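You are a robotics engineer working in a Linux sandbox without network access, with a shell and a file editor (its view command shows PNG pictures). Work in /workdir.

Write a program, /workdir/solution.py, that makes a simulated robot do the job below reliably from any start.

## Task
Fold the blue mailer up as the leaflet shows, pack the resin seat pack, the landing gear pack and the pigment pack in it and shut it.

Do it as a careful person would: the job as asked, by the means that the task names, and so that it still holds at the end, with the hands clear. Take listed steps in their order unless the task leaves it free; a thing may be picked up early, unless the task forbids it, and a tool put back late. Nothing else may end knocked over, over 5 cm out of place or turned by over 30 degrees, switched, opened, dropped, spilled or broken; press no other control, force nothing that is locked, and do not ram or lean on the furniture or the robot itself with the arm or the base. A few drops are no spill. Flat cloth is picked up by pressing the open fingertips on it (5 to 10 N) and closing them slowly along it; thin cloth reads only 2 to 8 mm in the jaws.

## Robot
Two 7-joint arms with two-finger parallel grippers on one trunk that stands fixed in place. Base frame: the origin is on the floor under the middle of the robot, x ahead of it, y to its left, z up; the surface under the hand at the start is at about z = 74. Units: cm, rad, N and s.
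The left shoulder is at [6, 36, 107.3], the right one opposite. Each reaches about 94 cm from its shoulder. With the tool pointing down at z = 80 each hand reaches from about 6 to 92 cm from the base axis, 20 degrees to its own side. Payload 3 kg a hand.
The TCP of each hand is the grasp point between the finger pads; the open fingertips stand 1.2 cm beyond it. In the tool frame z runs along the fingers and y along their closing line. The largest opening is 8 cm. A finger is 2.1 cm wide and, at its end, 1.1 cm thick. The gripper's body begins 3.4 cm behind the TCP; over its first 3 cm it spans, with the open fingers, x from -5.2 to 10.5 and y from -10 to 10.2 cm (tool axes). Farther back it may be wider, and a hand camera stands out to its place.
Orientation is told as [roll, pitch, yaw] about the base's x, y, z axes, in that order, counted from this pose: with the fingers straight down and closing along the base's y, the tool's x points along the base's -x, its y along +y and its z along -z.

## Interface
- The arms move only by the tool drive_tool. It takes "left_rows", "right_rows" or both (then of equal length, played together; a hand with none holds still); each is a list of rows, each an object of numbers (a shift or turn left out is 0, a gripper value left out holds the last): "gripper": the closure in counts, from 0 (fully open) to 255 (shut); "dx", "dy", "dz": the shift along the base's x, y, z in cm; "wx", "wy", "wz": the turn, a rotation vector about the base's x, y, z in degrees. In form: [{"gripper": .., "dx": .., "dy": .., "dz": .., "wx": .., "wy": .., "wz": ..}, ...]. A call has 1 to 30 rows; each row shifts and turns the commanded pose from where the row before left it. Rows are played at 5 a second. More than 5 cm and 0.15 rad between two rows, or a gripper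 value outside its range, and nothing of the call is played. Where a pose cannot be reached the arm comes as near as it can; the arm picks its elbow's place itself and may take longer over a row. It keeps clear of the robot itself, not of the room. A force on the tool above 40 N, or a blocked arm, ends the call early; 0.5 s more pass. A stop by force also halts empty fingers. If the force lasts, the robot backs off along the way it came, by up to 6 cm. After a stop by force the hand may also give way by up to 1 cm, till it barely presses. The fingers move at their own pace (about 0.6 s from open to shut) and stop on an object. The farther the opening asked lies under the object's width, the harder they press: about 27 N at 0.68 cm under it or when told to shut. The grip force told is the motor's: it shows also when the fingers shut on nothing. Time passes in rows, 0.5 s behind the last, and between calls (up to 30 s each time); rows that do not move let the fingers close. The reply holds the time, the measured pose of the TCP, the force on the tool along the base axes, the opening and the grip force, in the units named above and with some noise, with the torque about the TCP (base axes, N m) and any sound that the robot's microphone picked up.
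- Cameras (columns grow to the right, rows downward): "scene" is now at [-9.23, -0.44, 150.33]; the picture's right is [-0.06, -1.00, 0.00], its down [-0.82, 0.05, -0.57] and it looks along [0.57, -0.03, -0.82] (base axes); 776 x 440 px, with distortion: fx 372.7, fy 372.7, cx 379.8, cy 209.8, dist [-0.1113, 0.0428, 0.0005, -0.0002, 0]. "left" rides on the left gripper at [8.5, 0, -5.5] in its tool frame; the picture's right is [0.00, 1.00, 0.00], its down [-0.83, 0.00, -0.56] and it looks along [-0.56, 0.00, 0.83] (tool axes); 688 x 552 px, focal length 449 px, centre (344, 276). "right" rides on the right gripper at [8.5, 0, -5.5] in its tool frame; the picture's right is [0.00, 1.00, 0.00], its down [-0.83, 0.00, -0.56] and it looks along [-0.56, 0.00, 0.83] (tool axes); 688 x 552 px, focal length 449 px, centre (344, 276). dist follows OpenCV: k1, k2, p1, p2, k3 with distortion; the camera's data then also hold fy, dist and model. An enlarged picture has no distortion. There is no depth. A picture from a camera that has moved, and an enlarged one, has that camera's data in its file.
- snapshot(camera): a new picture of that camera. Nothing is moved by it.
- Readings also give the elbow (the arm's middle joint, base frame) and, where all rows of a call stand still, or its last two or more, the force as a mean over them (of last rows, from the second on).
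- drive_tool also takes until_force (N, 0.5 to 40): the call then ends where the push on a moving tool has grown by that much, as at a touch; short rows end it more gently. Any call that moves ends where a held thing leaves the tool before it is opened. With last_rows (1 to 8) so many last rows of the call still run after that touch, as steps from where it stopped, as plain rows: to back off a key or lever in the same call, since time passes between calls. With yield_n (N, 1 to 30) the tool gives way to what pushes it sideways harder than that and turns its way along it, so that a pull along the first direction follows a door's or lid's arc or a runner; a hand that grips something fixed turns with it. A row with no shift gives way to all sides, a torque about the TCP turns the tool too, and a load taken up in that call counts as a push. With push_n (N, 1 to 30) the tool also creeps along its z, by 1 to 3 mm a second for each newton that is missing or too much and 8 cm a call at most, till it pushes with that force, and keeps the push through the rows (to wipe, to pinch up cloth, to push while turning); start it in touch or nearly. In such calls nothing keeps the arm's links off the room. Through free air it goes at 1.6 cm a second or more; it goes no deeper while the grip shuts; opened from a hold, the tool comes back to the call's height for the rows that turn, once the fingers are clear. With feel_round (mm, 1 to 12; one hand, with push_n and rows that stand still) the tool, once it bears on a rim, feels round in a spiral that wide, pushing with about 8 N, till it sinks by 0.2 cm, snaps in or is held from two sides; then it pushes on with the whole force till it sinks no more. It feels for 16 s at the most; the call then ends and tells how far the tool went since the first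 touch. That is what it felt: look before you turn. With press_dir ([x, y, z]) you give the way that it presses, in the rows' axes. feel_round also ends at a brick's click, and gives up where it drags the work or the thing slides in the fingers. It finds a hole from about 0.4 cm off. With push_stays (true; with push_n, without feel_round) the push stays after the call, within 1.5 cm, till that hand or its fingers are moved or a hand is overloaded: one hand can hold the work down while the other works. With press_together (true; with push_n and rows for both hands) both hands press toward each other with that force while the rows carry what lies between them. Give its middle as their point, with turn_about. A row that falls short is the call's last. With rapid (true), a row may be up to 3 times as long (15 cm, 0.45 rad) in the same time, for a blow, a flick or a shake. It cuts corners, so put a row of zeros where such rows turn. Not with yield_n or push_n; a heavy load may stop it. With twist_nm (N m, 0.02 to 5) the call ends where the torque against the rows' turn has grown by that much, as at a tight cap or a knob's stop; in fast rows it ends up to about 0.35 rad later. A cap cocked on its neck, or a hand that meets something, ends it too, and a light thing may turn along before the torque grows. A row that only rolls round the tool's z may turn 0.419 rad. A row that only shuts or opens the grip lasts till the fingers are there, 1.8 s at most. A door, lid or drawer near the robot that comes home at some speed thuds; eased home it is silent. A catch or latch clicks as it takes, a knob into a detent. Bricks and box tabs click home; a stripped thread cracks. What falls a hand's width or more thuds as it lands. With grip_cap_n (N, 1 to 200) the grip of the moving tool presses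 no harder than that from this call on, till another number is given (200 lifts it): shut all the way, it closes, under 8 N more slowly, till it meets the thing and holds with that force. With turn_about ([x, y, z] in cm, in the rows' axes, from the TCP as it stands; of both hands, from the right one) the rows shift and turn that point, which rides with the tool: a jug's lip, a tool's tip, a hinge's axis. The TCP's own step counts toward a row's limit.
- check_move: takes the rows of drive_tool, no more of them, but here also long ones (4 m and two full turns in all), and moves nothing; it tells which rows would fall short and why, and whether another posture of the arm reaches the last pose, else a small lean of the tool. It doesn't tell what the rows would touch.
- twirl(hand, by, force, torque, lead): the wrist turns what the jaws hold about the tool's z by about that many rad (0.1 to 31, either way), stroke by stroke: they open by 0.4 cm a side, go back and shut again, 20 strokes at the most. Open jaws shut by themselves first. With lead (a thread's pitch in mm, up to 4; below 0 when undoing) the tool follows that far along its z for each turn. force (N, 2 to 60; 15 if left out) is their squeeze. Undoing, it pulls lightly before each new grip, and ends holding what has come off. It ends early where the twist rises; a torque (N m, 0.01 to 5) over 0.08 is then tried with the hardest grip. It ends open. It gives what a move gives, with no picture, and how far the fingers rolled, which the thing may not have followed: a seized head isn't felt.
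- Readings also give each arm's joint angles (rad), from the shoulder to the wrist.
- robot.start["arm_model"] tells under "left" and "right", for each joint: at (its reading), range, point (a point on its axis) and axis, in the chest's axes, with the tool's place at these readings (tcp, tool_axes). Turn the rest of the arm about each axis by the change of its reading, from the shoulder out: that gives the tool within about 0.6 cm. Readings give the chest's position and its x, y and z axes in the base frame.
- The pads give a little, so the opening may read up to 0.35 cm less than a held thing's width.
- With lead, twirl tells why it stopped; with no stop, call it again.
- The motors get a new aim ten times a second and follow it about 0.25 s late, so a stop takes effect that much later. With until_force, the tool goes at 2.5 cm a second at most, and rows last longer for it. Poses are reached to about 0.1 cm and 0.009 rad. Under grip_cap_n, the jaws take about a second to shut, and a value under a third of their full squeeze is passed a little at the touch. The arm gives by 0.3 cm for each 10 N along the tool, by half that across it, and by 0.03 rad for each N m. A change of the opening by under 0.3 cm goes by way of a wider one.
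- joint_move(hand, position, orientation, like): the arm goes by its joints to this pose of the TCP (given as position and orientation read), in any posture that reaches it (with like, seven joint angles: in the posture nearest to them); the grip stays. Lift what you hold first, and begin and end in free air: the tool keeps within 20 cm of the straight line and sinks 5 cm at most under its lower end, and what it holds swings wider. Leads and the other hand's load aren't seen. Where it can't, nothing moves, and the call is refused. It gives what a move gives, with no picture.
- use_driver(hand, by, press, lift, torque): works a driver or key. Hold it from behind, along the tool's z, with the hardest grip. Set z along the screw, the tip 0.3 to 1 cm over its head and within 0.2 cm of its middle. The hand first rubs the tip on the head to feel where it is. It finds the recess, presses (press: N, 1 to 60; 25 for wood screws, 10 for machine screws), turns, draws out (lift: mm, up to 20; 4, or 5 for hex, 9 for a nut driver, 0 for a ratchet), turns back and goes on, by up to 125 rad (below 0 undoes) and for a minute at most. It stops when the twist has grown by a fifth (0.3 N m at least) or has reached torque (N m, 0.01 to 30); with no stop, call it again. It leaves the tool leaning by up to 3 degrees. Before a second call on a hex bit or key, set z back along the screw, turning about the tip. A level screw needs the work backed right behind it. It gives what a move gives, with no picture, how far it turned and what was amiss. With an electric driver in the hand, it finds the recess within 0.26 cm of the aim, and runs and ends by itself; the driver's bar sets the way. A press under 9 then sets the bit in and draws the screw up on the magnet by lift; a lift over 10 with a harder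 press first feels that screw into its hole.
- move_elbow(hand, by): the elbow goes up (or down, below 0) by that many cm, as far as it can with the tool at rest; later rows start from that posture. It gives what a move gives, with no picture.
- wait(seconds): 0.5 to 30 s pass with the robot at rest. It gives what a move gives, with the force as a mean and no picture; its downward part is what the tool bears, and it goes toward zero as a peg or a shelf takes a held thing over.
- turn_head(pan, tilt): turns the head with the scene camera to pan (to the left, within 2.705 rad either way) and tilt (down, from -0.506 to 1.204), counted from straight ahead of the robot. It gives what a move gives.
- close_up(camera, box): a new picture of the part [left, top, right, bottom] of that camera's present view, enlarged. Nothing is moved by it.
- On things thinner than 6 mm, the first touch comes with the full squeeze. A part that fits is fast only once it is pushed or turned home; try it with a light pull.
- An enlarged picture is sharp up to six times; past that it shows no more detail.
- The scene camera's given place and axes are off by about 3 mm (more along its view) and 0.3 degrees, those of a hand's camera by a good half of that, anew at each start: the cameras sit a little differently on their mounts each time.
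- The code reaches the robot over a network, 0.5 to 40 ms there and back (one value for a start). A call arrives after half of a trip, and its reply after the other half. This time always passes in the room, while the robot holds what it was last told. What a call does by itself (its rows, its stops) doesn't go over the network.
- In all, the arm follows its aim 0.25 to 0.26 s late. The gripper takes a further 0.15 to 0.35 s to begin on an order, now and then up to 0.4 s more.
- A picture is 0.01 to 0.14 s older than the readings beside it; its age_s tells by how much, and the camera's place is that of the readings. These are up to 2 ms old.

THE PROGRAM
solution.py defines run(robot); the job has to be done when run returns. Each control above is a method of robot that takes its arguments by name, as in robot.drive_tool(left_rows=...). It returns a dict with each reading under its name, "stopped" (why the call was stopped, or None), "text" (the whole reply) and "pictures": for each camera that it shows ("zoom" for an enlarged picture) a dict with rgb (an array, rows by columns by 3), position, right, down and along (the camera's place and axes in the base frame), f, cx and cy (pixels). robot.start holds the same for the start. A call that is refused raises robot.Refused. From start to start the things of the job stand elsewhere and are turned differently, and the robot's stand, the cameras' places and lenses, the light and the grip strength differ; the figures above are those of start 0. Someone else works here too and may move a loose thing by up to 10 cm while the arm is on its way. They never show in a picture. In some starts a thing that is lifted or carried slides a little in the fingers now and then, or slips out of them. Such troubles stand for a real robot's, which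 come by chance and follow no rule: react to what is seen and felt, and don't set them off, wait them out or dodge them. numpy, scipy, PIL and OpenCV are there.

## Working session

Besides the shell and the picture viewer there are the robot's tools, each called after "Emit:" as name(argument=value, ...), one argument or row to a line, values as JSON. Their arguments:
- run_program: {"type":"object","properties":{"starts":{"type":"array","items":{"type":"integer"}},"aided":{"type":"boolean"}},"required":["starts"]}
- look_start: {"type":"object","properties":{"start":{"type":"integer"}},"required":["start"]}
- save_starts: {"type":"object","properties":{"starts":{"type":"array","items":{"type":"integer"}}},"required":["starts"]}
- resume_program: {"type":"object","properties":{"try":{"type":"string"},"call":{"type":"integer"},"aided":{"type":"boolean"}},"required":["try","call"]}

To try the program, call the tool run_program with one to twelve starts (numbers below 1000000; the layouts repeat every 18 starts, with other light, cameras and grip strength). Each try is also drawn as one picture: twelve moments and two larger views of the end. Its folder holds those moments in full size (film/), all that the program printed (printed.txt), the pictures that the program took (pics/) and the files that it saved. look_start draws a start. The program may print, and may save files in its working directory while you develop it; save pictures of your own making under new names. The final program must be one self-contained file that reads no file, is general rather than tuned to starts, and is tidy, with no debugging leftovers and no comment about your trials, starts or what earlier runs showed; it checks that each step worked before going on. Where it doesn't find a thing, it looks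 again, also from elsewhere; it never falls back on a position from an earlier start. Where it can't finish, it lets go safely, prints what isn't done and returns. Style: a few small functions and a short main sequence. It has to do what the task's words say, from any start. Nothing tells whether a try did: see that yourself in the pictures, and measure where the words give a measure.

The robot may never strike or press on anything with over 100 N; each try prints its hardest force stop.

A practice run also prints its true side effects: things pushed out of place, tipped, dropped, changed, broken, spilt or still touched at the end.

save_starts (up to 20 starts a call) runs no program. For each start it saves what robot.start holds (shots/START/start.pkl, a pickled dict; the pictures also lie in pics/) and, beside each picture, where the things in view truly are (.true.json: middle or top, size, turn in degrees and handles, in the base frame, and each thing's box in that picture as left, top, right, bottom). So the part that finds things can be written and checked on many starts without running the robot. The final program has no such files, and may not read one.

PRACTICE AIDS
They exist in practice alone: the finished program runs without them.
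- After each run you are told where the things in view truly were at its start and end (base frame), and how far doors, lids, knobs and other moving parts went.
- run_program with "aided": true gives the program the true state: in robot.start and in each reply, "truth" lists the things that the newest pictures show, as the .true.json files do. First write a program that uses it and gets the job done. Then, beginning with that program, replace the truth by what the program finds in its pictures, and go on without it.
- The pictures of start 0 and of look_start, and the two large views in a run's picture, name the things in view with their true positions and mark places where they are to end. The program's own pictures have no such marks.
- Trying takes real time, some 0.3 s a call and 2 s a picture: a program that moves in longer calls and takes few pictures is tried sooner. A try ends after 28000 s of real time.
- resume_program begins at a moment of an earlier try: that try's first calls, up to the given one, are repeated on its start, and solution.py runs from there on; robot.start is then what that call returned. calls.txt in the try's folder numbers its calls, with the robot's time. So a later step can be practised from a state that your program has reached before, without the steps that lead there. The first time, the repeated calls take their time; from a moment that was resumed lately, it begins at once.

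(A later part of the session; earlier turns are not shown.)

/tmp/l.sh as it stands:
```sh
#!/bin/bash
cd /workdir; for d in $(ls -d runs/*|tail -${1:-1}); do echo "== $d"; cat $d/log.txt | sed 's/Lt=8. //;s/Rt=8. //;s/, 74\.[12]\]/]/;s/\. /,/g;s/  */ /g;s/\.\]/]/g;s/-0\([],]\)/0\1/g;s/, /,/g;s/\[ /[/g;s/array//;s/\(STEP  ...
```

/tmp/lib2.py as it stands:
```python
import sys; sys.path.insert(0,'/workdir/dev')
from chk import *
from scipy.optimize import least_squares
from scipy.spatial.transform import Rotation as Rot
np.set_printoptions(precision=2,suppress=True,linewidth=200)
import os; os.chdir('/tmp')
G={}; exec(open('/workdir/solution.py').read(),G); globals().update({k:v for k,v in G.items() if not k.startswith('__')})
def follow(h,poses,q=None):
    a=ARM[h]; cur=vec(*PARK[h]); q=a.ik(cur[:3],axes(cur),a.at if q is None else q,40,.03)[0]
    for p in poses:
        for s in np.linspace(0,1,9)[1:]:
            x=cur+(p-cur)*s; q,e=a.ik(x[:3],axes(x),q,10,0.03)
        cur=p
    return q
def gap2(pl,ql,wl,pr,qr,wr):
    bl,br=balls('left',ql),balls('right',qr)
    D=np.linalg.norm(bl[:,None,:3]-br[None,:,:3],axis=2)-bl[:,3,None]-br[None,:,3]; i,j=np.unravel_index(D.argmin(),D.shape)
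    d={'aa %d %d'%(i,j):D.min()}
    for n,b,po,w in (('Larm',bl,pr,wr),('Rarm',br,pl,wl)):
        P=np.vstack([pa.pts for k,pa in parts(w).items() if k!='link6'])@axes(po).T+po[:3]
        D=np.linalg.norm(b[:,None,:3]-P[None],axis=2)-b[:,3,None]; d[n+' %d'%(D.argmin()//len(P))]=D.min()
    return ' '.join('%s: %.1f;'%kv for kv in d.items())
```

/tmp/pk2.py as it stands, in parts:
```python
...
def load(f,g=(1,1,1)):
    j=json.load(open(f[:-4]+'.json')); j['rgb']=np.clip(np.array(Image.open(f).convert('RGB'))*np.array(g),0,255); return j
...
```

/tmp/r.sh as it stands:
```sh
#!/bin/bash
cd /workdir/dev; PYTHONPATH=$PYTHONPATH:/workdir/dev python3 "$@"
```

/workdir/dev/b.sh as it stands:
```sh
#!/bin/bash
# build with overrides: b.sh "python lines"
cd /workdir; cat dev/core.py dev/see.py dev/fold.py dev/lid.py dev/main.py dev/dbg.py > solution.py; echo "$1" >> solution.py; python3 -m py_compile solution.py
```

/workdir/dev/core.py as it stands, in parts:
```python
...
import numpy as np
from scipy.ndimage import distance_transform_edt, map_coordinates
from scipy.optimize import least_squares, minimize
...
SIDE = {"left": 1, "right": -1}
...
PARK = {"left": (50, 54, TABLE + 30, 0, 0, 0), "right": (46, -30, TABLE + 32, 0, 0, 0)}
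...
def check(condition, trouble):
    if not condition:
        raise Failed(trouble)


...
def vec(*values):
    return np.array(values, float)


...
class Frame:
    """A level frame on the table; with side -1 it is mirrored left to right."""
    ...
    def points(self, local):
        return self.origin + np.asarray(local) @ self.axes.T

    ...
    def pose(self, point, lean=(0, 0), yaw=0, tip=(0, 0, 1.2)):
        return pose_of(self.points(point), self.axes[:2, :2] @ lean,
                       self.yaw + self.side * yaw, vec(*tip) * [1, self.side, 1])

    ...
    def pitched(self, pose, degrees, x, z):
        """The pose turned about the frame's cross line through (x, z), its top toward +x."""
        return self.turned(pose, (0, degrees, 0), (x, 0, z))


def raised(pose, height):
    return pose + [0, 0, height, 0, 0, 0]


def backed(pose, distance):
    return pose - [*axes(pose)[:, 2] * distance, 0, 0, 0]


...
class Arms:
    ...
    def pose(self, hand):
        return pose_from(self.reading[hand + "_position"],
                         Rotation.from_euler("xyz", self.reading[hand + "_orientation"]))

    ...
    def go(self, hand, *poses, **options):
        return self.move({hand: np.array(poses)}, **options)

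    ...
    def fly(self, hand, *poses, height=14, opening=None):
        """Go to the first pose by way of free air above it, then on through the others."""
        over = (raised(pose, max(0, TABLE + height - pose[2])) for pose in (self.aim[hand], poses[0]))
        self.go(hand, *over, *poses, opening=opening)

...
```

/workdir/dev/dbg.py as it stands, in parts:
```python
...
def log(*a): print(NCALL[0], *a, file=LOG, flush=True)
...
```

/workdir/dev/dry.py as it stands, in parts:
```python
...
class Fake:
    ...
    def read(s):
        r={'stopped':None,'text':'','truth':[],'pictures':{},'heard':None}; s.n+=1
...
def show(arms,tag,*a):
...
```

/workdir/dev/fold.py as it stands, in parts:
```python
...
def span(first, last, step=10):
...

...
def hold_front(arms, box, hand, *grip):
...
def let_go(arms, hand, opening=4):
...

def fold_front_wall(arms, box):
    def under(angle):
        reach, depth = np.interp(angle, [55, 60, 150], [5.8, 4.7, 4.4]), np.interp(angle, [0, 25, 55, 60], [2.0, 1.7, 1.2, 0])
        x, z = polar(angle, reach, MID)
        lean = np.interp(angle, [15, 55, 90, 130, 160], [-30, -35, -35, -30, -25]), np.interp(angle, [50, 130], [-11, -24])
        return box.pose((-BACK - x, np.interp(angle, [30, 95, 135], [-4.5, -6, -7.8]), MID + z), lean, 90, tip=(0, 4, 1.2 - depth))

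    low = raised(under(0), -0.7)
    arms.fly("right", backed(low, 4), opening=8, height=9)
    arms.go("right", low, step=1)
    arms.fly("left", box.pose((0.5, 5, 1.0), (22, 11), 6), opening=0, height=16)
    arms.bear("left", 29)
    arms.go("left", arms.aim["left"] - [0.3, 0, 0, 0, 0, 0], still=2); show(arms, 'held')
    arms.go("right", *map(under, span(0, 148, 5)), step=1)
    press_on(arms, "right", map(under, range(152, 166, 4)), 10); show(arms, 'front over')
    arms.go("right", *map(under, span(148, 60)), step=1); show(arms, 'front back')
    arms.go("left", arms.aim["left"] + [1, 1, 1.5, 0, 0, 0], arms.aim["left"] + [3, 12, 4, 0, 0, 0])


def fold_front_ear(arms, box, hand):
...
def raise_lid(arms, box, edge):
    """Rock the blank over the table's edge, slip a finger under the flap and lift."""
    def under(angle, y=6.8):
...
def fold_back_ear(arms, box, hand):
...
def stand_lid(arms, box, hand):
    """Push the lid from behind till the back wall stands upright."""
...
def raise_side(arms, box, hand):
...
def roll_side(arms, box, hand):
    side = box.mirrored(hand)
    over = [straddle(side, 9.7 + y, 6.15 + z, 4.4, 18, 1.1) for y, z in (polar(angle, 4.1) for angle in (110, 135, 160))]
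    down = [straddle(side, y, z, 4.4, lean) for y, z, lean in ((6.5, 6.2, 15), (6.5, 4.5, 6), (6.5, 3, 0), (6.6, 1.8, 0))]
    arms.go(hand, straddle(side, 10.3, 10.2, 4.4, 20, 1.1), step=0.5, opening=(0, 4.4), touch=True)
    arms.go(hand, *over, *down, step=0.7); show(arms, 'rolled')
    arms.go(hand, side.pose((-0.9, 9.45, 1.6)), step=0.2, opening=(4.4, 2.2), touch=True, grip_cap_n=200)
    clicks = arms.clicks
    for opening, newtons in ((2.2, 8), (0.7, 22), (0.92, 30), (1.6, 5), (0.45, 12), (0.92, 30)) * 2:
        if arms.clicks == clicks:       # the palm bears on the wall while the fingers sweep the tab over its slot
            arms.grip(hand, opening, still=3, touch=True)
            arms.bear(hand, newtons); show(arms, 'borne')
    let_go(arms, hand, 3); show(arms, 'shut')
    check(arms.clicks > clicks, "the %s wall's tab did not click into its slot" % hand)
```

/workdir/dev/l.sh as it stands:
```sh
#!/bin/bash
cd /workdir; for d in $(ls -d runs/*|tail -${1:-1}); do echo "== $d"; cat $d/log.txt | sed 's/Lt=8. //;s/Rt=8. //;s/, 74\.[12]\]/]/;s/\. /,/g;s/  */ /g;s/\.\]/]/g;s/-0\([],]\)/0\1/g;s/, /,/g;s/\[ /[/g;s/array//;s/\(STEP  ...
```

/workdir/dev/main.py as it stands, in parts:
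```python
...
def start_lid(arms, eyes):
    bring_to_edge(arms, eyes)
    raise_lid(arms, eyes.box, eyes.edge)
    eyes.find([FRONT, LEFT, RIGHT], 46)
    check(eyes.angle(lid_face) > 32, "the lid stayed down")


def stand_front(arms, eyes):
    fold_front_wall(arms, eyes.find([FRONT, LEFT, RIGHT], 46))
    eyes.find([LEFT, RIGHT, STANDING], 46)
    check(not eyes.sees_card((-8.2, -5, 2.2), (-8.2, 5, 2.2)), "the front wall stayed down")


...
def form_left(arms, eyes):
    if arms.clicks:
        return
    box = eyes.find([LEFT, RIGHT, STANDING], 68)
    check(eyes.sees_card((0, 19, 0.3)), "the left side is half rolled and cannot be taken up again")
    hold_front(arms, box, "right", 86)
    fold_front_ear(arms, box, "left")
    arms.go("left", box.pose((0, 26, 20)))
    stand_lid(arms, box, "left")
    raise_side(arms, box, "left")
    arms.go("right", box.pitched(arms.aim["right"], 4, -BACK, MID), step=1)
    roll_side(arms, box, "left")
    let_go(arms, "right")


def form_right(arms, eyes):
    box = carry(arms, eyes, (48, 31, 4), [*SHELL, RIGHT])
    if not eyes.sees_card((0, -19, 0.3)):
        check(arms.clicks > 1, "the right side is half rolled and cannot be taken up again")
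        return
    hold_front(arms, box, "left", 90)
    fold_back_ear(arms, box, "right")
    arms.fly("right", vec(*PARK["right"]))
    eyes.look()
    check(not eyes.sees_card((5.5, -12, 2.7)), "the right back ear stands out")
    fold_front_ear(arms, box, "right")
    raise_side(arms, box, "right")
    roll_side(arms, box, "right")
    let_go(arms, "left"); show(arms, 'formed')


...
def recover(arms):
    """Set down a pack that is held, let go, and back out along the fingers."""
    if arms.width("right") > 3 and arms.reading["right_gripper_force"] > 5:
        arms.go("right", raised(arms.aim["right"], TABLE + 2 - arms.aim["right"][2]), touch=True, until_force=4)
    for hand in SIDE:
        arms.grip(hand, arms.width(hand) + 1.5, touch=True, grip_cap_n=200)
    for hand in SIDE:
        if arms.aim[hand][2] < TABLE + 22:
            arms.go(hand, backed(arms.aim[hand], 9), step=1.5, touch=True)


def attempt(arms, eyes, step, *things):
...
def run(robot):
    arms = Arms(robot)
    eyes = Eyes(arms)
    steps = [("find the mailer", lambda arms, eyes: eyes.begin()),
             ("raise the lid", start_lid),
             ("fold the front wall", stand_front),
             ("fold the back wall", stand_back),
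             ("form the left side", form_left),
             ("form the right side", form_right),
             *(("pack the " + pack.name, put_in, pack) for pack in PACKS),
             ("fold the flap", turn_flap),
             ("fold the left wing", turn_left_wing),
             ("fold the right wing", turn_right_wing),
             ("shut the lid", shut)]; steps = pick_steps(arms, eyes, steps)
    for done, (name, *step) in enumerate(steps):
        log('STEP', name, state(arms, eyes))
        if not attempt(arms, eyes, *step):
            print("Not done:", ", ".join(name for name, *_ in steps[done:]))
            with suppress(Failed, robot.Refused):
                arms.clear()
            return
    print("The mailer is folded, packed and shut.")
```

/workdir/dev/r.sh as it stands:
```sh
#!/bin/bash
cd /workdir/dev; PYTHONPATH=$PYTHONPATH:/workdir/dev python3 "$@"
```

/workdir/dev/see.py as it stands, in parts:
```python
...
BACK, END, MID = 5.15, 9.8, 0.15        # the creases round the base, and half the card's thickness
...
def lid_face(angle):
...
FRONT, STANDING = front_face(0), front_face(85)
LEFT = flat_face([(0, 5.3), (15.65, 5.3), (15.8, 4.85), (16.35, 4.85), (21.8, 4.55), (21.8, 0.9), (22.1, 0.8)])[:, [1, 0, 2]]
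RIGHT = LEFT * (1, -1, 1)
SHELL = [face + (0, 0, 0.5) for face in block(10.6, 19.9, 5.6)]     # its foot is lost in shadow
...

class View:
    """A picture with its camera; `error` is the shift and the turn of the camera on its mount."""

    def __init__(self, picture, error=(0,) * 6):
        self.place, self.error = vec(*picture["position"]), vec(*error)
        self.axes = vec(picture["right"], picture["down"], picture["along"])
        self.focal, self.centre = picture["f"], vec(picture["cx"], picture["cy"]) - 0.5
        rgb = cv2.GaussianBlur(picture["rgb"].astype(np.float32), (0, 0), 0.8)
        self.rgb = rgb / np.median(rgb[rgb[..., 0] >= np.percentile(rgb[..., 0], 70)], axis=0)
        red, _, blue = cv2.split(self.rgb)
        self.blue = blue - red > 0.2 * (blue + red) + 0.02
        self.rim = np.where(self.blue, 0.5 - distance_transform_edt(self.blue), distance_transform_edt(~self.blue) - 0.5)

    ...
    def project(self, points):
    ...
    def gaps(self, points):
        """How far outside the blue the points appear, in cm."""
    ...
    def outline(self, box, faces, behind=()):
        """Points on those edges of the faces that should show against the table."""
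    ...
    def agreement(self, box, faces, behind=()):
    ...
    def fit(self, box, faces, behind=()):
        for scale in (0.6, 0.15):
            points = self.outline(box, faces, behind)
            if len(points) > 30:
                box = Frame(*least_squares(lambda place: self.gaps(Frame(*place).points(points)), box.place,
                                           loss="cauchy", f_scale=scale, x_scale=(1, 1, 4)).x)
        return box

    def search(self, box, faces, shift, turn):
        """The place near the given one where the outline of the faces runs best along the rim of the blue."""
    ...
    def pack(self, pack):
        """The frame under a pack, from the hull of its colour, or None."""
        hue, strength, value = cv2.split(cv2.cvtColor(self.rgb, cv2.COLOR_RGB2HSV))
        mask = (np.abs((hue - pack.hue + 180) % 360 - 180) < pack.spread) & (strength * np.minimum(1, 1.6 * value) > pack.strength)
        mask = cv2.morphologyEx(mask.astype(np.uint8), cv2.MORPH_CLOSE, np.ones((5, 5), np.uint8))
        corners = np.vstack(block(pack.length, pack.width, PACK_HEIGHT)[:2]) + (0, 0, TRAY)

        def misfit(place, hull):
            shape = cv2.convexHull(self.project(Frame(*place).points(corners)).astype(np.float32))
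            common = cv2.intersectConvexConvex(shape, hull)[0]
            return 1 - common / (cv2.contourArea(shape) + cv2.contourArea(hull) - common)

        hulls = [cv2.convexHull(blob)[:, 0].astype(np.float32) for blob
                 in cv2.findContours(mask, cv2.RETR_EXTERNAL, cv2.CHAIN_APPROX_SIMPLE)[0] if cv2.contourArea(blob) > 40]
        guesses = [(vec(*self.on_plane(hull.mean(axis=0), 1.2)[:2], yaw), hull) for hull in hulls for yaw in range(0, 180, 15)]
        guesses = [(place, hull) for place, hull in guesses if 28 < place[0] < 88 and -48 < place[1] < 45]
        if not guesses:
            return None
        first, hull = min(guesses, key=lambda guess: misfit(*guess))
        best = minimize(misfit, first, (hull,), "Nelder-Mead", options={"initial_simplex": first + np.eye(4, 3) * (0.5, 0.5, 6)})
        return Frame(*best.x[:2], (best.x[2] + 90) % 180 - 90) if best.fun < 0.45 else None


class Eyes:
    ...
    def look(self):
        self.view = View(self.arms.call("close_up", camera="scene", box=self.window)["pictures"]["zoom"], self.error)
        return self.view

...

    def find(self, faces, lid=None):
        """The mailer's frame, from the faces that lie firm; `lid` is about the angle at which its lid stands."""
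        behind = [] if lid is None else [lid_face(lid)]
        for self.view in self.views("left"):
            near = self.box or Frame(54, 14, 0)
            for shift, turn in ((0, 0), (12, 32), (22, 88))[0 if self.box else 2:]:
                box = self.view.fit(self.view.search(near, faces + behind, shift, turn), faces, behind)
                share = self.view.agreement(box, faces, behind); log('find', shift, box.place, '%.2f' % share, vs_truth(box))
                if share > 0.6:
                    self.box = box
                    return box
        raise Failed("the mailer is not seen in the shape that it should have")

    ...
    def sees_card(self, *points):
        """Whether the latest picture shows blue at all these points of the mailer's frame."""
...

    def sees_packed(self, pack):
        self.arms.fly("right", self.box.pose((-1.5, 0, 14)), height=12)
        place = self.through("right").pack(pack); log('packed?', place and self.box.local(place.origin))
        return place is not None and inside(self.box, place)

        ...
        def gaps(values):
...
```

```bash
cd /workdir; cat > /tmp/sub.py <<'E'
def sub(p, a, b):
    p='/workdir/dev/'+p; s=open(p).read(); assert s.count(a)==1, (p, a, s.count(a)); open(p,'w').write(s.replace(a,b))
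E
python3 - <<'E'
exec(open('/tmp/sub.py').read())
sub('see.py', '''    def find(self, faces, lid=None):
        """The mailer's frame, from the faces that lie firm; `lid` is about the angle at which its lid stands."""
        behind = [] if lid is None else [lid_face(lid)]
''', '''    def find(self, faces, lid=None, *loose):
        """The mailer's frame, from the faces that lie firm; the lid, at about that angle, and loose faces may hide them."""
        behind = [] if lid is None else [lid_face(lid), *loose]
''')
sub('fold.py', '''def fold_front_wall(arms, box):
''', '''def fold_front_wall(arms, box, first):
    """While the left hand holds the base down, lift the wall from the angle `first` and press it well past upright."""
''')
sub('fold.py', '''    low = raised(under(0), -0.7)
    arms.fly("right", backed(low, 4), opening=8, height=9)
    arms.go("right", low, step=1)
''', '''    arms.fly("right", backed(under(first), 4), opening=8, height=9)
    arms.go("right", under(first), step=1)
''')
sub('fold.py', 'span(0, 148, 5)', 'span(first, 148, 5)')
sub('main.py', '''    raise_lid(arms, eyes.box, eyes.edge)
    eyes.find([FRONT, LEFT, RIGHT], 46)
    check(eyes.angle(lid_face) > 32, "the lid stayed down")
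''', '''    if eyes.angle(lid_face) < 34:
        raise_lid(arms, eyes.box, eyes.edge)
        eyes.find([FRONT, LEFT, RIGHT], 46)
        check(eyes.angle(lid_face) >= 34, "the lid stayed down")
''')
sub('main.py', '''    fold_front_wall(arms, eyes.find([FRONT, LEFT, RIGHT], 46))
''', '''    box = eyes.find([LEFT, RIGHT], 46, FRONT)
    angle = eyes.angle(front_face, 60)
    check(angle > 34 or box.place[0] < eyes.edge + 7.6 and abs(box.yaw) < 6, "no finger fits under the front wall")
    fold_front_wall(arms, box, angle - 10 if angle > 34 else -7)
''')
sub('main.py', '''    if arms.clicks:
        return
    box = eyes.find([LEFT, RIGHT, STANDING], 68)
    check(eyes.sees_card((0, 19, 0.3)), "the left side is half rolled and cannot be taken up again")
    hold_front(arms, box, "right", 86)
    fold_front_ear(arms, box, "left")
    arms.go("left", box.pose((0, 26, 20)))
    stand_lid(arms, box, "left")
    raise_side(arms, box, "left")
    arms.go("right", box.pitched(arms.aim["right"], 4, -BACK, MID), step=1)
    roll_side(arms, box, "left")
    let_go(arms, "right")
''', '''    box = eyes.find([LEFT, RIGHT, STANDING], 68)
    if eyes.sees_card((0, 19, 0.3)):
        hold_front(arms, box, "right", 86)
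        fold_front_ear(arms, box, "left")
        arms.go("left", box.pose((0, 26, 20)))
        stand_lid(arms, box, "left")
        raise_side(arms, box, "left")
        arms.go("right", box.pitched(arms.aim["right"], 4, -BACK, MID), step=1)
        roll_side(arms, box, "left")
        let_go(arms, "right")
        eyes.find([*SHELL, RIGHT], 84)
    check(eyes.sees_rolled("left"), "the left side's tab is not in its slot")
''')
sub('main.py', '''    if not eyes.sees_card((0, -19, 0.3)):
        check(arms.clicks > 1, "the right side is half rolled and cannot be taken up again")
        return
    hold_front(arms, box, "left", 90)
    fold_back_ear(arms, box, "right")
    arms.fly("right", vec(*PARK["right"]))
    eyes.look()
    check(not eyes.sees_card((5.5, -12, 2.7)), "the right back ear stands out")
    fold_front_ear(arms, box, "right")
    raise_side(arms, box, "right")
    roll_side(arms, box, "right")
    let_go(arms, "left"); show(arms, 'formed')
''', '''    if eyes.sees_card((0, -19, 0.3)):
        hold_front(arms, box, "left", 90)
        fold_back_ear(arms, box, "right")
        arms.fly("right", vec(*PARK["right"]))
        eyes.look()
        check(not eyes.sees_card((5.5, -12, 2.7)), "the right back ear stands out")
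        fold_front_ear(arms, box, "right")
        raise_side(arms, box, "right")
        roll_side(arms, box, "right")
        let_go(arms, "left"); show(arms, 'formed')
        eyes.find(SHELL, 84)
    check(eyes.sees_rolled("right"), "the right side's tab is not in its slot")
''')
sub('see.py', '''    def sees_packed(self, pack):''', '''    def sees_rolled(self, hand):
        """A side wall whose tab is out of its slot springs outward."""
        return not any(self.sees_card((0, y * SIDE[hand], z)) for y, z in ((12.4, 4.6), (19, 0.3)))

    def sees_packed(self, pack):''')
sub('fold.py', '''    check(arms.clicks > clicks, "the %s wall's tab did not click into its slot" % hand)
''', '')
sub('main.py', '''            arms.go(hand, backed(arms.aim[hand], 9), step=1.5, touch=True)
''', '''            arms.go(hand, backed(arms.aim[hand], 9), step=1.5, touch=True)
        arms.aim[hand] = arms.pose(hand)
''')
E
dev/b.sh ""; cat > /tmp/a.py <<'E'
exec(open('/tmp/lib2.py').read())
import json,glob,ast,re
from PIL import Image
def pic(f):
    d=json.load(open(f[:-4]+'.json')); d['rgb']=np.array(Image.open(f).convert('RGB')); return d
for run in ['094_start10','104_start18','104_start32','104_start33','104_start19','103_start24']:
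    L=open('/workdir/runs/%s/log.txt'%run).read()
    st=ast.literal_eval(re.search(r'STEP form the left side (.*)',L)[1])
    fs=sorted(glob.glob('/workdir/runs/%s/pics/*_zoom.png'%run))
    for f in fs[11:17]:
        v=View(pic(f),st[0]); near=Frame(*st[1]); out=[]
        for faces,behind in (([LEFT,RIGHT,STANDING],[lid_face(68)]),([*SHELL,RIGHT],[lid_face(84)]),(SHELL,[lid_face(84)])):
            for shift,turn in ((0,0),(12,32)):
                b=v.fit(v.search(near,faces+behind,shift,turn),faces,behind); sh=v.agreement(b,faces,behind)
                if sh>.6: break
            out+= [b.place.round(1),'%.2f'%sh]
            if sh>.6: good=b
        print(run,f[-12:-9],*out,v.gaps(good.points([(0,12.4,4.6),(0,19,.3),(0,-12.4,4.6),(0,-19,.3)])).round(1))
E
/tmp/r.sh /tmp/a.py | sed 's/  */ /g'
```

```text
094_start10 174 [52.5 34. 11.9] 0.98 [52.5 34. 11.8] 0.79 [56. 35.2 11.9] 0.57 [-0.8 -2.7 -1.3 -2.9]
094_start10 244 [52.8 34. 11.9] 0.67 [52.7 34. 12.3] 0.87 [52.7 33.9 11.9] 0.65 [-1.4 3.4 -1.1 -2.7]
094_start10 266 [54.8 31.6 9.3] 0.67 [57.1 34.9 5.1] 0.60 [54.6 31.9 8.9] 0.72 [-0.9 3.7 -1.2 -3.2]
094_start10 289 [59.4 27.9 -3. ] 0.36 [57.2 28.1 4.2] 0.87 [57.2 28.1 4.3] 0.67 [-1.3 3.2 -1.1 -2.8]
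104_start18 173 [53.7 33.8 11.7] 1.00 [53.7 33.8 11.6] 0.78 [57.5 35. 11.8] 0.57 [-0.7 -2.7 -1.2 -2.9]
104_start18 243 [54.2 33.7 11.3] 0.67 [54.1 33.6 11.6] 0.97 [54.1 33.5 11.1] 0.79 [ 1.6 6.8 -1.3 -2.7]
104_start18 253 [48.1 31.2 3.8] 0.65 [52. 31.5 4.3] 0.65 [52.2 31.4 0.7] 0.61 [ 1.5 5.6 -1.5 -1.3]
104_start18 274 [48.6 31.2 4.1] 0.62 [48.5 31.1 4.5] 0.75 [48.6 29.2 4.4] 0.60 [ 3.7 8.1 -1.2 -2.8]
104_start18 330 [ 59.1 38.8 -43.7] 0.23 [48.4 30.9 4.4] 0.68 [52.6 31.6 6.9] 0.79 [1.8 6. 2.2 9. ]
104_start18 339 [ 58.4 27.2 -42.8] 0.20 [53.2 20.5 16.9] 0.59 [52.9 20.2 13.9] 0.87 [2.2 8. 2.3 8.5]
104_start32 175 [53.7 34.1 11.7] 0.97 [53.7 34.1 11.7] 0.79 [57.3 35.2 11.5] 0.58 [-0.8 -2.7 -0.9 -2.9]
104_start32 238 [53.8 34.2 11.3] 0.66 [53.8 34.1 11.6] 0.97 [53.8 33.9 11.1] 0.79 [ 1.6 6.6 -1. -2.6]
104_start32 248 [48.1 31.2 4. ] 0.63 [51.9 31.5 4. ] 0.64 [48. 31. 3.8] 0.79 [ 1.4 5.8 -1.4 -2.7]
104_start32 269 [48.2 31.3 4.6] 0.62 [48.1 31.2 4.9] 0.75 [48.3 29.3 4.7] 0.61 [ 2.4 6.1 -1.3 -1. ]
104_start32 318 [ 51.4 33.6 -17. ] 0.13 [48. 31. 4.6] 0.69 [52. 31.6 4.9] 0.82 [1.7 5.9 2.1 9. ]
104_start32 327 [51.7 25.3 16.6] 0.34 [51.5 19.4 -3.3] 0.27 [51.2 19.3 -3. ] 0.44 [ 9.8 16.2 -6.2 -2.7]
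104_start33 172 [57.6 34. 12.1] 1.00 [57.6 34. 12.1] 0.78 [61.5 35.2 11.9] 0.56 [-0.7 -2.8 -1.7 -2.8]
104_start33 240 [57.9 34. 12.1] 0.65 [57.8 33.9 12.4] 0.96 [57.8 33.8 11.9] 0.78 [ 1.6 6.8 -1. -2.6]
104_start33 250 [57.6 31.1 3.6] 0.64 [57.6 31. 3.9] 0.97 [58.5 19.2 6. ] 0.69 [-2.7 0.1 2.4 8.9]
104_start33 271 [58.1 31.2 3.9] 0.66 [58.1 29.6 4.2] 0.62 [58.1 28.4 3.6] 0.59 [ 2.8 6.7 -0.8 -1.4]
104_start33 365 [58.1 28.3 2.9] 0.33 [57.9 30.9 3.5] 0.65 [57.8 31.1 3.5] 0.80 [1.7 6.3 1.6 9. ]
104_start33 369 [58. 28.8 3.1] 0.32 [57.9 30.9 3.3] 0.65 [57.8 31.1 3.3] 0.79 [1.7 6.3 1.6 9. ]
104_start19 172 [53.6 33.9 12.1] 1.00 [53.6 33.9 12. ] 0.77 [57.9 32.6 8.6] 0.60 [ 1.5 0.2 0.3 -0.6]
104_start19 241 [53.9 34. 12.3] 0.64 [53.9 33.9 12.5] 0.97 [53.8 33.8 12. ] 0.79 [ 1.6 6.7 -1.1 -2.6]
104_start19 251 [52.7 31.2 4.2] 0.62 [52.6 31.1 4.4] 0.96 [52.6 31. 4.6] 0.80 [ 1.5 6. -1.2 -2.7]
104_start19 272 [52.9 31.2 4.2] 0.65 [52.8 31.2 4.7] 0.74 [52.9 29.1 4.9] 0.60 [ 2.3 6.2 -1. -0.8]
104_start19 326 [52.7 31.7 3.9] 0.28 [52.7 30.9 4. ] 0.64 [52.7 31.2 4.2] 0.80 [1.7 6.2 1.6 9. ]
104_start19 335 [56.4 25.4 14. ] 0.34 [57.1 20.4 17.6] 0.57 [55.1 19. -2.4] 0.44 [11.5 17.8 -3.7 0.2]
103_start24 175 [53.5 34. 11.8] 0.97 [53.5 33.9 11.8] 0.78 [57.2 34.6 11.7] 0.53 [-0.8 -2.8 -1.2 -2.8]
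103_start24 239 [53.8 34. 11.6] 0.65 [53.7 34. 11.9] 0.99 [53.7 33.8 11.2] 0.80 [ 1.6 6.7 -1.2 -2.7]
103_start24 249 [48.2 31.1 3.6] 0.62 [52. 31.3 3.6] 0.64 [52. 31.4 3.5] 0.68 [ 1.6 5.7 -1.2 -0.9]
103_start24 271 [48.4 31. 4.1] 0.61 [48.4 31. 4.4] 0.73 [48.5 29. 4.2] 0.59 [ 3.7 8.2 -1.2 -2.8]
103_start24 324 [ 51.5 33.2 -16. ] 0.16 [48.3 31. 3.6] 0.66 [52.5 31.6 6.3] 0.79 [1.8 5.9 2.1 9.1]
103_start24 333 [ 58.2 27.1 -42.7] 0.20 [53.1 20.3 16.8] 0.61 [51.2 19.1 -1.7] 0.46 [2.4 8.3 2.1 8.3]
```

```bash
cd /workdir; cat > /tmp/a.py <<'E'
exec(open('/tmp/lib2.py').read())
import json,glob,ast,re
from PIL import Image
def pic(f):
    d=json.load(open(f[:-4]+'.json')); d['rgb']=np.array(Image.open(f).convert('RGB')); return d
ims=[]
for run,n,true,false in (('104_start18',330,(48.4,30.9,4.4),(52.6,31.6,6.9)),('104_start32',318,(48,31,4.6),(52,31.6,4.9)),('104_start19',335,(52.5,19,14),(57.1,20.4,17.6))):
    L=open('/workdir/runs/%s/log.txt'%run).read()
    st=ast.literal_eval(re.search(r'STEP form the left side (.*)',L)[1])
    p=pic('/workdir/runs/%s/pics/%d_zoom.png'%(run,n)); v=View(p,st[0])
    a=p['rgb'].copy(); b=np.dstack([v.blue*160]*3).astype(np.uint8)
    for pl,col in ((true,(0,255,0)),(false,(255,0,0))):
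        bx=v.fit(Frame(*pl),SHELL,[lid_face(84)]); print(bx.place,v.agreement(bx,SHELL,[lid_face(84)]))
        for q in v.project(bx.points(v.outline(bx,SHELL,[lid_face(84)]))): cv2.circle(b,tuple(int(x) for x in q),1,col,-1)
    c=v.project(Frame(*true).points((3,0,6))).astype(int); sl=np.s_[max(0,c[1]-110):c[1]+110,max(0,c[0]-110):c[0]+110]
    ims.append(cv2.resize(np.vstack([a[sl],b[sl]]),(440,880)))
Image.fromarray(np.hstack(ims)).save('/workdir/pics/s.png')
E
/tmp/r.sh /tmp/a.py
```

```text
[48.33 31.12  4.46] 0.8088888888888889
[52.62 31.63  7.28] 0.7973568281938326
[47.98 31.22  4.7 ] 0.8193832599118943
[51.97 31.59  4.84] 0.8165938864628821
[52.75 19.   14.02] 0.717948717948718
[56.83 20.01 14.1 ] 0.8487394957983193
```

View /workdir/pics/s.png

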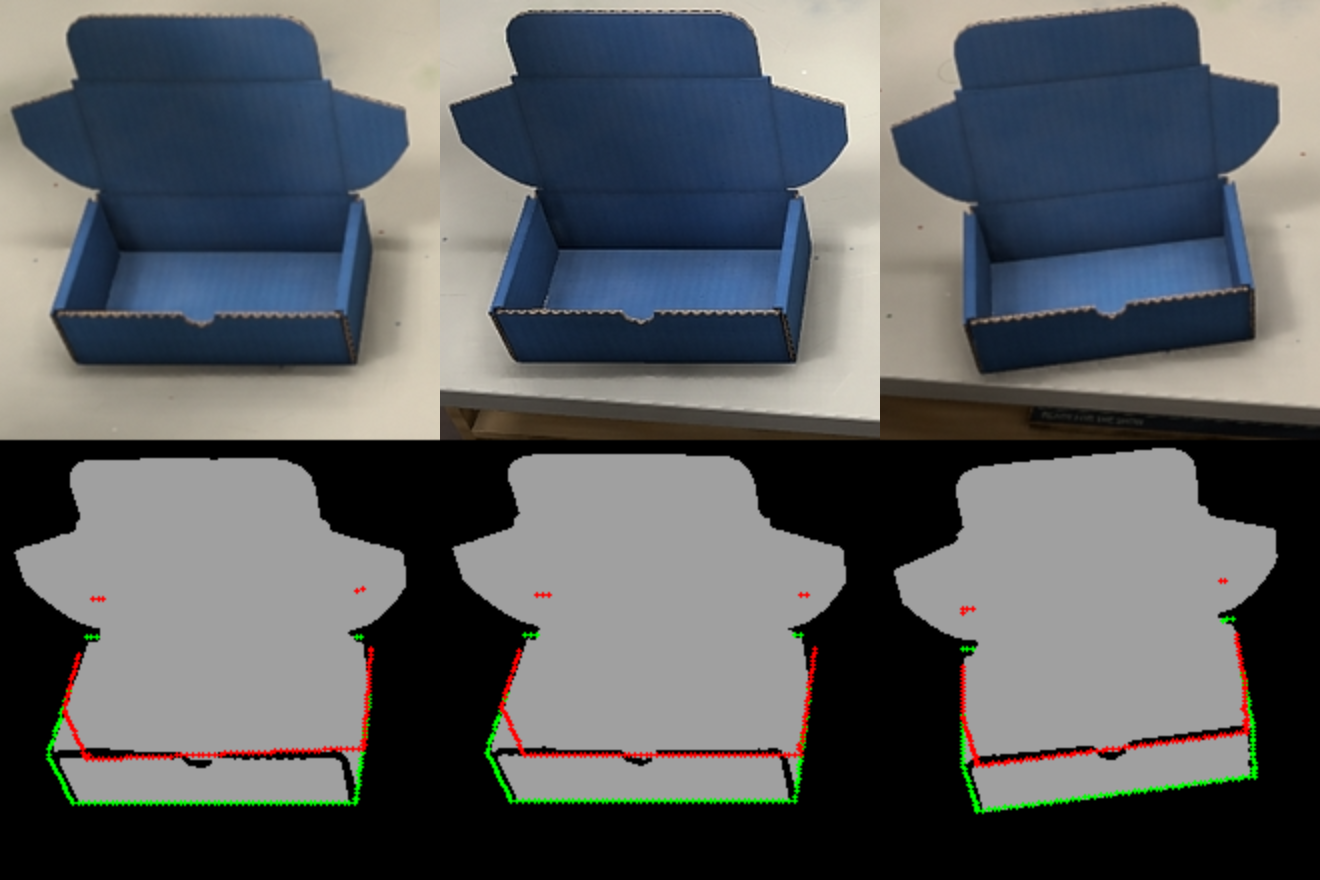

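```bash
cd /workdir; python3 - <<'E'
exec(open('/tmp/sub.py').read())
sub('see.py', """        self.blue = blue - red > 0.2 * (blue + red) + 0.02
""", """        self.blue = binary_fill_holes(joined(blue - red > 0.2 * (blue + red) + 0.02, 7))
""")
sub('see.py', """        mask = cv2.morphologyEx(mask.astype(np.uint8), cv2.MORPH_CLOSE, np.ones((5, 5), np.uint8))
""", "")
sub('see.py', "in cv2.findContours(mask, ", "in cv2.findContours(joined(mask, 5), ")
sub('see.py', """class View:
""", '''def joined(mask, pixels):
    """The mask with its gaps of less than so many pixels closed."""
    return cv2.morphologyEx(mask.astype(np.uint8), cv2.MORPH_CLOSE, np.ones((pixels, pixels), np.uint8))


class View:
''')
sub('core.py', "from scipy.ndimage import distance_transform_edt", "from scipy.ndimage import binary_fill_holes, distance_transform_edt")
E
dev/b.sh ""; cat > /tmp/ft.py <<'E'
# replays every logged find offline, from the logged place and from displaced priors
exec(open('/tmp/lib2.py').read())
import json,glob,ast,re,sys
from PIL import Image
from multiprocessing import Pool
def pic(f):
    d=json.load(open(f[:-4]+'.json')); d['rgb']=np.array(Image.open(f).convert('RGB')); return d
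SH={'raise the lid':[([FRONT,LEFT,RIGHT],0),([FRONT,LEFT,RIGHT],46)],'fold the front wall':[([FRONT,LEFT,RIGHT],46),([LEFT,RIGHT,STANDING],46)],
 'fold the back wall':[([LEFT,RIGHT,STANDING],46),([LEFT,RIGHT,STANDING],68)],'form the left side':[([LEFT,RIGHT,STANDING],68)]*2,'form the right side':[([*SHELL,RIGHT],84)]*2,'shut the lid':[(SHELL,84),(SHELL,None)]}
def job(run):
    L=open(run+'/log.txt').read().split('\n'); fs=sorted(glob.glob(run+'/pics/*_zoom.png'))
    calls=[int(l.split()[0]) for l in open(run+'/calls.txt') if 'close_up' in l]
    items=[]; err=None
    for l in L:
        m=re.match(r'\d+ STEP ([a-z ]+) (\[.*)',l)
        if m: step=m[1]; err=ast.literal_eval(m[2])[0]
        m=re.match(r"(\d+) find \d+ \[(.*?)\] (\S+) \('err', array\(\[(.*?)\]",l)
        if m and step!='find the mailer' and int(m[1]) in calls:
            pl=vec(*m[2].split()); items.append([step,fs[calls.index(int(m[1]))],err,pl,pl-vec(*m[4].split(',')),float(m[3])])
    out=[]; rng=np.random.default_rng(0)
    for k,(step,f,err,pl,true,share) in enumerate(items):
        last=k+1==len(items) or items[k+1][0]!=step
        faces,lid=SH.get(step,[(SHELL,84)]*2)[last]; behind=[] if lid is None else [lid_face(lid)]
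        v=View(pic(f),err); b=v.fit(Frame(*pl),faces,behind); sh=v.agreement(b,faces,behind); bad=[]
        for t in range(4):
            near=Frame(*pl+rng.uniform(-1,1,3)*((4,4,8) if t<2 else (9,9,15)))
            c=locate(v,near,faces,behind)
            if c is None or not c.near(b,(.5,.5),1.5): bad.append((near.place-pl,c and c.place-pl))
        out.append((step+'*'*last,share,sh,b.place-true,bad))
    return out
def locate(v,near,faces,behind):
    if MODE==0:
        for shift,turn in ((0,0),(12,32),(22,88)):
            b=v.fit(v.search(near,faces+behind,shift,turn),faces,behind)
            if v.agreement(b,faces,behind)>THR: return b
    else:
        bs=[v.fit(v.search(near,faces+behind,shift,turn),faces,behind) for shift,turn in ((0,0),(12,32))]
        b=max(bs,key=lambda b:v.agreement(b,faces,behind))
        if v.agreement(b,faces,behind)>THR: return b
MODE=int(sys.argv[1]); THR=.6
runs=[r for g in sys.argv[2:] for r in sorted(glob.glob('/workdir/runs/'+g))]
with Pool(os.cpu_count()) as p: R=sum(p.map(job,runs),[])
for step in dict.fromkeys(r[0] for r in R):
    rs=[r for r in R if r[0]==step]; e=np.array([r[3] for r in rs]); bad=sum((r[4] for r in rs),[])
    print('%-28s n%2d old %.2f new %.2f..%.2f'%(step,len(rs),min(r[1] for r in rs),min(r[2] for r in rs),max(r[2] for r in rs)),'mean',e.mean(0),'max',abs(e).max(0),'bad %d/%d'%(len(bad),4*len(rs)),bad[:1])
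E
nproc; time /tmp/r.sh /tmp/ft.py 0 '104_start1*' '104_start2*' '104_start31' | sed 's/array//g;s/  */ /g'
```

```text
2
raise the lid n15 old 0.96 new 0.94..0.97 mean [ 0. -0.08 -0.01] max [0.09 0.19 0.46] bad 0/60 []
raise the lid* n 5 old 0.95 new 0.94..0.96 mean [-0.01 -0.09 0.1 ] max [0.03 0.2 0.44] bad 0/20 []
fold the front wall n 5 old 0.95 new 0.94..0.97 mean [-0.01 -0.08 0.1 ] max [0.03 0.21 0.43] bad 0/20 []
fold the front wall* n 5 old 0.96 new 0.96..1.00 mean [ 0.09 -0.09 0.13] max [0.12 0.16 0.41] bad 0/20 []
fold the back wall n10 old 0.96 new 0.96..1.00 mean [ 0.09 -0.08 0.02] max [0.15 0.15 0.44] bad 0/40 []
fold the back wall* n 5 old 0.97 new 0.97..1.00 mean [ 0.04 -0.1 -0.09] max [0.12 0.19 0.38] bad 0/20 []
form the left side* n 5 old 0.96 new 0.97..1.00 mean [ 0.04 -0.09 -0.1 ] max [0.11 0.19 0.37] bad 0/20 []
form the right side n 5 old 0.97 new 0.94..0.97 mean [ 0.12 -0.23 0.41] max [0.18 0.26 0.67] bad 0/20 []
form the right side* n 5 old 0.96 new 0.93..0.98 mean [ 0.11 -0.21 0.21] max [0.19 0.3 0.37] bad 0/20 []
pack the resin seat pack n 5 old 0.77 new 0.78..0.82 mean [ 0.03 -0.1 0.18] max [0.1 0.19 0.4 ] bad 1/20 [(([-0.75, 3.28, -7.31]), ([ 0.07, -0.02, -2.35]))]
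pack the resin seat pack* n 5 old 0.71 new 0.72..0.76 mean [ 0.1 -0.08 0.06] max [0.14 0.16 0.32] bad 0/20 []
pack the landing gear pack* n 5 old 0.70 new 0.71..0.78 mean [ 0.09 -0.1 0.05] max [0.14 0.19 0.23] bad 0/20 []
pack the pigment pack* n 5 old 0.71 new 0.71..0.79 mean [ 0.08 -0.06 0.19] max [0.12 0.16 0.63] bad 0/20 []
fold the flap n 5 old 0.69 new 0.69..0.81 mean [ 0.08 -0.07 0.07] max [0.13 0.16 0.49] bad 0/20 []
fold the flap* n 5 old 0.71 new 0.72..0.81 mean [ 0.07 -0.1 0.03] max [0.12 0.22 0.5 ] bad 3/20 [(([ -5.81, -2.01, -13.11]), ([ -0.03, 0.09, -179.94]))]
fold the left wing n 5 old 0.71 new 0.71..0.79 mean [ 0.07 -0.1 0.03] max [0.12 0.22 0.41] bad 1/20 [(([-7.68, -7.73, 11.07]), ([ -0.03, 0.06, -179.93]))]
fold the left wing* n 5 old 0.82 new 0.81..0.95 mean [ 0.04 -0.06 -0.24] max [0.1 0.17 0.77] bad 0/20 []
fold the right wing* n 5 old 0.82 new 0.80..0.93 mean [ 0.04 -0.09 -0.02] max [0.11 0.15 0.23] bad 0/20 []
shut the lid n 5 old 0.83 new 0.81..0.95 mean [ 0.08 -0.06 0.02] max [0.16 0.15 0.4 ] bad 0/20 []
shut the lid* n 5 old 0.89 new 0.89..0.90 mean [-0.08 -0.08 -0.17] max [0.19 0.17 0.58] bad 0/20 []
real	1m10.487s
user	1m54.623s
sys	0m0.938s
```

```bash
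cd /workdir; python3 - <<'E'
exec(open('/tmp/sub.py').read())
sub('see.py', """        for scale in (0.6, 0.15):
            points = self.outline(box, faces, behind)""", """        for scale in (0.6, 0.3, 0.15):
            points = self.outline(box, faces, behind)""")
sub('see.py', "                if share > 0.6:\n", "                if share > 0.6 and abs(box.yaw - near.yaw) < turn + 20:\n")
s=open('/tmp/ft.py').read().replace("            if v.agreement(b,faces,behind)>THR: return b\n    else","            if v.agreement(b,faces,behind)>THR and abs(b.yaw-near.yaw)<turn+20: return b\n    else"); open('/tmp/ft.py','w').write(s)
E
dev/b.sh ""; time /tmp/r.sh /tmp/ft.py 0 '104_start1*' '104_start2*' '104_start3[12]' '103_start[13][04]' '103_start24' | sed 's/array//g;s/  */ /g'
```

```text
raise the lid n27 old 0.96 new 0.93..0.98 mean [-0.02 -0.06 -0.03] max [0.15 0.19 0.46] bad 0/108 []
raise the lid* n 9 old 0.95 new 0.94..0.97 mean [-0.04 -0.07 0.02] max [0.15 0.2 0.44] bad 0/36 []
fold the front wall n 9 old 0.95 new 0.94..0.97 mean [-0.04 -0.06 0.01] max [0.15 0.21 0.44] bad 0/36 []
fold the front wall* n 9 old 0.95 new 0.95..1.00 mean [ 0.06 -0.08 0.03] max [0.12 0.16 0.5 ] bad 0/36 []
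fold the back wall n18 old 0.95 new 0.95..1.00 mean [ 0.06 -0.06 -0.08] max [0.15 0.19 0.55] bad 0/72 []
fold the back wall* n 9 old 0.97 new 0.97..1.00 mean [ 0.03 -0.07 -0.17] max [0.12 0.21 0.39] bad 0/36 []
form the left side* n 9 old 0.96 new 0.96..1.00 mean [ 0.03 -0.06 -0.17] max [0.11 0.2 0.38] bad 0/36 []
form the right side n 9 old 0.96 new 0.94..0.97 mean [ 0.08 -0.2 0.25] max [0.18 0.3 0.64] bad 0/36 []
form the right side* n 9 old 0.96 new 0.94..0.97 mean [ 0.09 -0.19 0.15] max [0.18 0.29 0.37] bad 0/36 []
pack the resin seat pack n 9 old 0.77 new 0.78..0.83 mean [ 0.02 -0.09 -0.01] max [0.11 0.19 0.68] bad 3/36 [(([-0.75, 3.28, -7.31]), ([ 0.07, -0.02, -2.35]))]
pack the resin seat pack* n 9 old 0.69 new 0.70..0.78 mean [ 0.06 -0.07 0.03] max [0.15 0.21 0.32] bad 0/36 []
pack the landing gear pack* n 9 old 0.69 new 0.70..0.77 mean [ 0.06 -0.08 0.02] max [0.15 0.18 0.44] bad 0/36 []
pack the pigment pack* n 9 old 0.69 new 0.70..0.80 mean [ 0.05 -0.05 0.14] max [0.12 0.17 0.56] bad 0/36 []
fold the flap n 9 old 0.69 new 0.69..0.79 mean [ 0.06 -0.05 0.12] max [0.13 0.16 0.65] bad 0/36 []
fold the flap* n 9 old 0.71 new 0.71..0.79 mean [ 0.05 -0.06 -0.01] max [0.12 0.22 0.47] bad 0/36 []
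fold the left wing n 9 old 0.70 new 0.70..0.79 mean [ 0.05 -0.06 -0.02] max [0.12 0.22 0.38] bad 0/36 []
fold the left wing* n 9 old 0.82 new 0.84..0.96 mean [ 0.03 -0.05 -0.14] max [0.13 0.16 0.77] bad 0/36 []
fold the right wing* n 9 old 0.82 new 0.80..0.95 mean [ 0.02 -0.04 -0.06] max [0.1 0.22 0.49] bad 0/36 []
shut the lid n 9 old 0.82 new 0.81..0.95 mean [ 0.07 -0.04 0.03] max [0.16 0.15 0.57] bad 0/36 []
shut the lid* n 9 old 0.89 new 0.88..0.90 mean [-0.1 -0.07 -0.19] max [0.19 0.17 0.59] bad 0/36 []
fold the right wing n 1 old 0.86 new 0.89..0.89 mean [-0.01 -0.02 0.18] max [0.01 0.02 0.18] bad 0/4 []
real	2m31.387s
user	4m24.254s
sys	0m1.995s
```

```bash
cd /workdir; dev/b.sh "FIRST, LAST, STATE = 2, 4, [[0.301, 0.244, -0.402, -0.007, -0.03, -0.056], [45.39, 21.02, -1.58], 39.5, [195, 104, 564, 315]]"
```

```text
(no output)
```

Emit:
resume_program(
  try="104_start35",
  call=90,
  aided=true,
)

```text
start 35: the program ran to its end; ended at 328 s after 80 calls; force stops 0; side effects: none; picture: runs/106_start35/film.png
truly, at the start (base frame, cm): blue mailer middle [59.2, 12.9, 74.1], turned -61.0 degrees; resin seat pack middle [59.9, -29.9, 75.2], turned 139.0 degrees; blue mailer inside top [59.6, 13.1, 74.3], turned -61.0 degrees; landing gear pack middle [64.3, -24.3, 75.2], turned 142.0 degrees; pigment pack middle [68.8, -18.6, 75.2], turned 145.0 degrees; blue mailer front wall middle [52.2, 9.0, 74.1], turned to 0.0 degrees (shut 90.0, open 0.0); blue mailer left front ear middle [46.7, 19.4, 74.1], turned to -0.0 degrees (shut 90.0, open 0.0); blue mailer left outer wall middle [53.1, 24.0, 74.1], turned to -0.0 degrees (shut 90.0, open 0.0); spares tray middle [64.3, -24.3, 74.4], turned 142.0 degrees; blue mailer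 left wall top middle [51.6, 26.9, 74.1], turned to -0.0 degrees (shut 90.0, open 0.0); blue mailer back wall middle [66.3, 16.7, 74.1], turned to -0.0 degrees (shut 90.0, open 0.0); blue mailer left back ear middle [60.5, 27.0, 74.1], turned to 0.0 degrees (shut 90.0, open 0.0); blue mailer left inner wall middle [50.1, 29.6, 74.1], turned to -0.0 degrees (shut 90.0, open 0.0); blue mailer right front ear middle [57.9, -1.2, 74.1], turned to -0.0 degrees (shut 90.0, open 0.0); blue mailer right outer wall middle [65.4, 1.7, 74.1], turned to -0.0 degrees (shut 90.0, open 0.0); blue mailer right back ear middle [71.8, 6.4, 74.1], turned to 0.0 degrees (shut 90.0, open 0.0)
truly, at the end (base frame, cm): blue mailer middle [53.5, 34.3, 74.2], turned -78.0 degrees; resin seat pack middle [59.9, -29.9, 75.2], turned 139.0 degrees; blue mailer inside top [53.9, 34.3, 74.3], turned -78.0 degrees; landing gear pack middle [64.3, -24.3, 75.2], turned 142.0 degrees; pigment pack middle [68.8, -18.6, 75.2], turned 145.0 degrees; blue mailer left lid wing middle [60.4, 46.8, 84.1], turned to -1.2 degrees (shut 90.0, open 0.0); blue mailer tuck flap middle [65.3, 36.8, 91.1], turned to 1.0 degrees (shut 90.0, open 0.0); blue mailer left back ear middle [55.7, 44.0, 77.5], turned to 102.3 degrees (shut 90.0, open 0.0); blue mailer left front ear middle [45.2, 44.5, 76.8], turned to -13.1 degrees (shut 90.0, open 0.0); blue mailer lid middle [62.6, 36.2, 84.1], turned to 1.0 degrees (shut 90.0, open 0.0); blue mailer left inner wall middle [49.5, 53.0, 74.2], turned to -0.0 degrees (shut 90.0, open 0.0); blue mailer left wall top middle [50.2, 49.9, 74.2], turned to 0.0 degrees (shut 90.0, open 0.0); blue mailer left outer wall middle [50.8, 46.7, 74.2], turned to 0.0 degrees (shut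 90.0, open 0.0); blue mailer front wall middle [48.1, 33.1, 77.0], turned to 83.2 degrees (shut 90.0, open 0.0); blue mailer back wall middle [59.6, 35.6, 76.8], turned to 66.9 degrees (shut 90.0, open 0.0); spares tray middle [64.3, -24.3, 74.4], turned 142.0 degrees
truly, parts that move: blue mailer front wall turns from 90 (shut) to 0 (open) degrees: 0 at the start, -1.3 to 146.7 on the way, 83.2 at the end; blue mailer left front ear turns from 90 (shut) to 0 (open) degrees: -0 at the start, -27.9 to 0.2 on the way, -13.1 at the end; blue mailer left outer wall turns from 90 (shut) to 0 (open) degrees: -0 at the start, -0 to 0.3 on the way, 0 at the end; blue mailer left wall top turns from 90 (shut) to 0 (open) degrees: -0 at the start, -0 to -0 on the way, 0 at the end; blue mailer back wall turns from 90 (shut) to 0 (open) degrees: -0 at the start, -0 to 146.9 on the way, 66.9 at the end; blue mailer left back ear turns from 90 (shut) to 0 (open) degrees: 0 at the start, -25.8 to 172 on the way, 102.3 at the end; blue mailer left inner wall turns from 90 (shut) to 0 (open) degrees: -0 at the start, -0 to -0 on the way, -0 at the end; blue mailer right front ear turns from 90 (shut) to 0 (open) degrees: -0 at the start, -27.9 to 1.3 on the way, -13.1 at the end
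The mailer is folded, packed and shut.
```

```bash
cd /workdir; /tmp/l.sh 1
```

```text
== runs/106_start35
0 STEP fold the front wall 
5 find 0 [48.11 21.81 11.62] 1.00 ('err',([0.01,-0.09,-0.38]))
5 angle front_face 52
14 held | B=43 F=69 | [48.1,21.9] -78.0 0 FL [0,0,24] w 0.00 8.01 e53
16 [-4.8 -0.3 11.4]
18 front over | B=43 F=147 Lfe=-28 Rfe=-28 | [48.2,21.9] -78.0 0 FL [2,0,24] FR [-3,-1,10] w 0.00 7.97 e53
20 front back | B=43 F=87 | [48.2,21.9] -78.0 0 FL [1,0,22] w 0.00 8.01 e53
26 find 0 [48.28 22.04 11.75] 0.97 ('err',([0.08,-0.06,-0.25]))
26 card? (-8.2,-5,2.2) [1.36 1.4 ]
26 STEP fold the back wall 
27 find 0 [48.29 22.05 11.72] 0.97 ('err',([0.09,-0.05,-0.28]))
33 carried | B=43 F=83 | [53.4,34.2] -78.0 0 w 0.00 3.98 e55
36 find 0 [53.47 34.12 11.99] 0.97 ('err',([0.07,-0.08,-0.01]))
48 behind | B=43 F=83 | [53.5,34.3] -78.0 0 FR [-6,-6,26] w 0.00 6.43 e50
50 back132 | B=128 F=83 lid=7 | [53.4,34.3] -78.0 0 FR [-6,-4,25] w 0.00 6.43 e55
52 slid | B=134 F=83 | [53.4,34.3] -78.0 0 FL [0,0,3] FR [-6,-4,26] w 0.00 6.43 e55
53 [2.3 0,5.2]
54 [1.1 0.1 7.9]
55 [2.4 2.7 9.9]
56 [2.2 0.9 12.1]
58 pressed | B=147 F=83 Lbe=-26 Rbe=-26 | [53.4,34.3] -78.0 0 FL [1,2,9] FR [-5,-3,25] w 0.00 6.43 e56
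60 back rest | B=87 F=83 | [53.4,34.3] -78.0 0 FR [-6,-3,26] w 0.00 6.43 e53
67 be start | | [53.5,34.3] -78.0 0 FR [-5,-2,25] w 7.98 6.43 e68
69 be170 | B=62 F=83 Lbe=172 | [53.5,34.3] -78.0 0 FR [-5,-1,25] w 1.05 6.43 Lsing e48
75 be out | Lbe=102 | [53.5,34.3] -78.0 0 FR [-3,-1,25] w 8.01 6.43 e67
80 find 0 [53.51 34.18 12.04] 0.98 ('err',([0.01,-0.12,0.04]))
80 angle lid_face 66
80 card? (5.9,12,2.7) [2.16]
```

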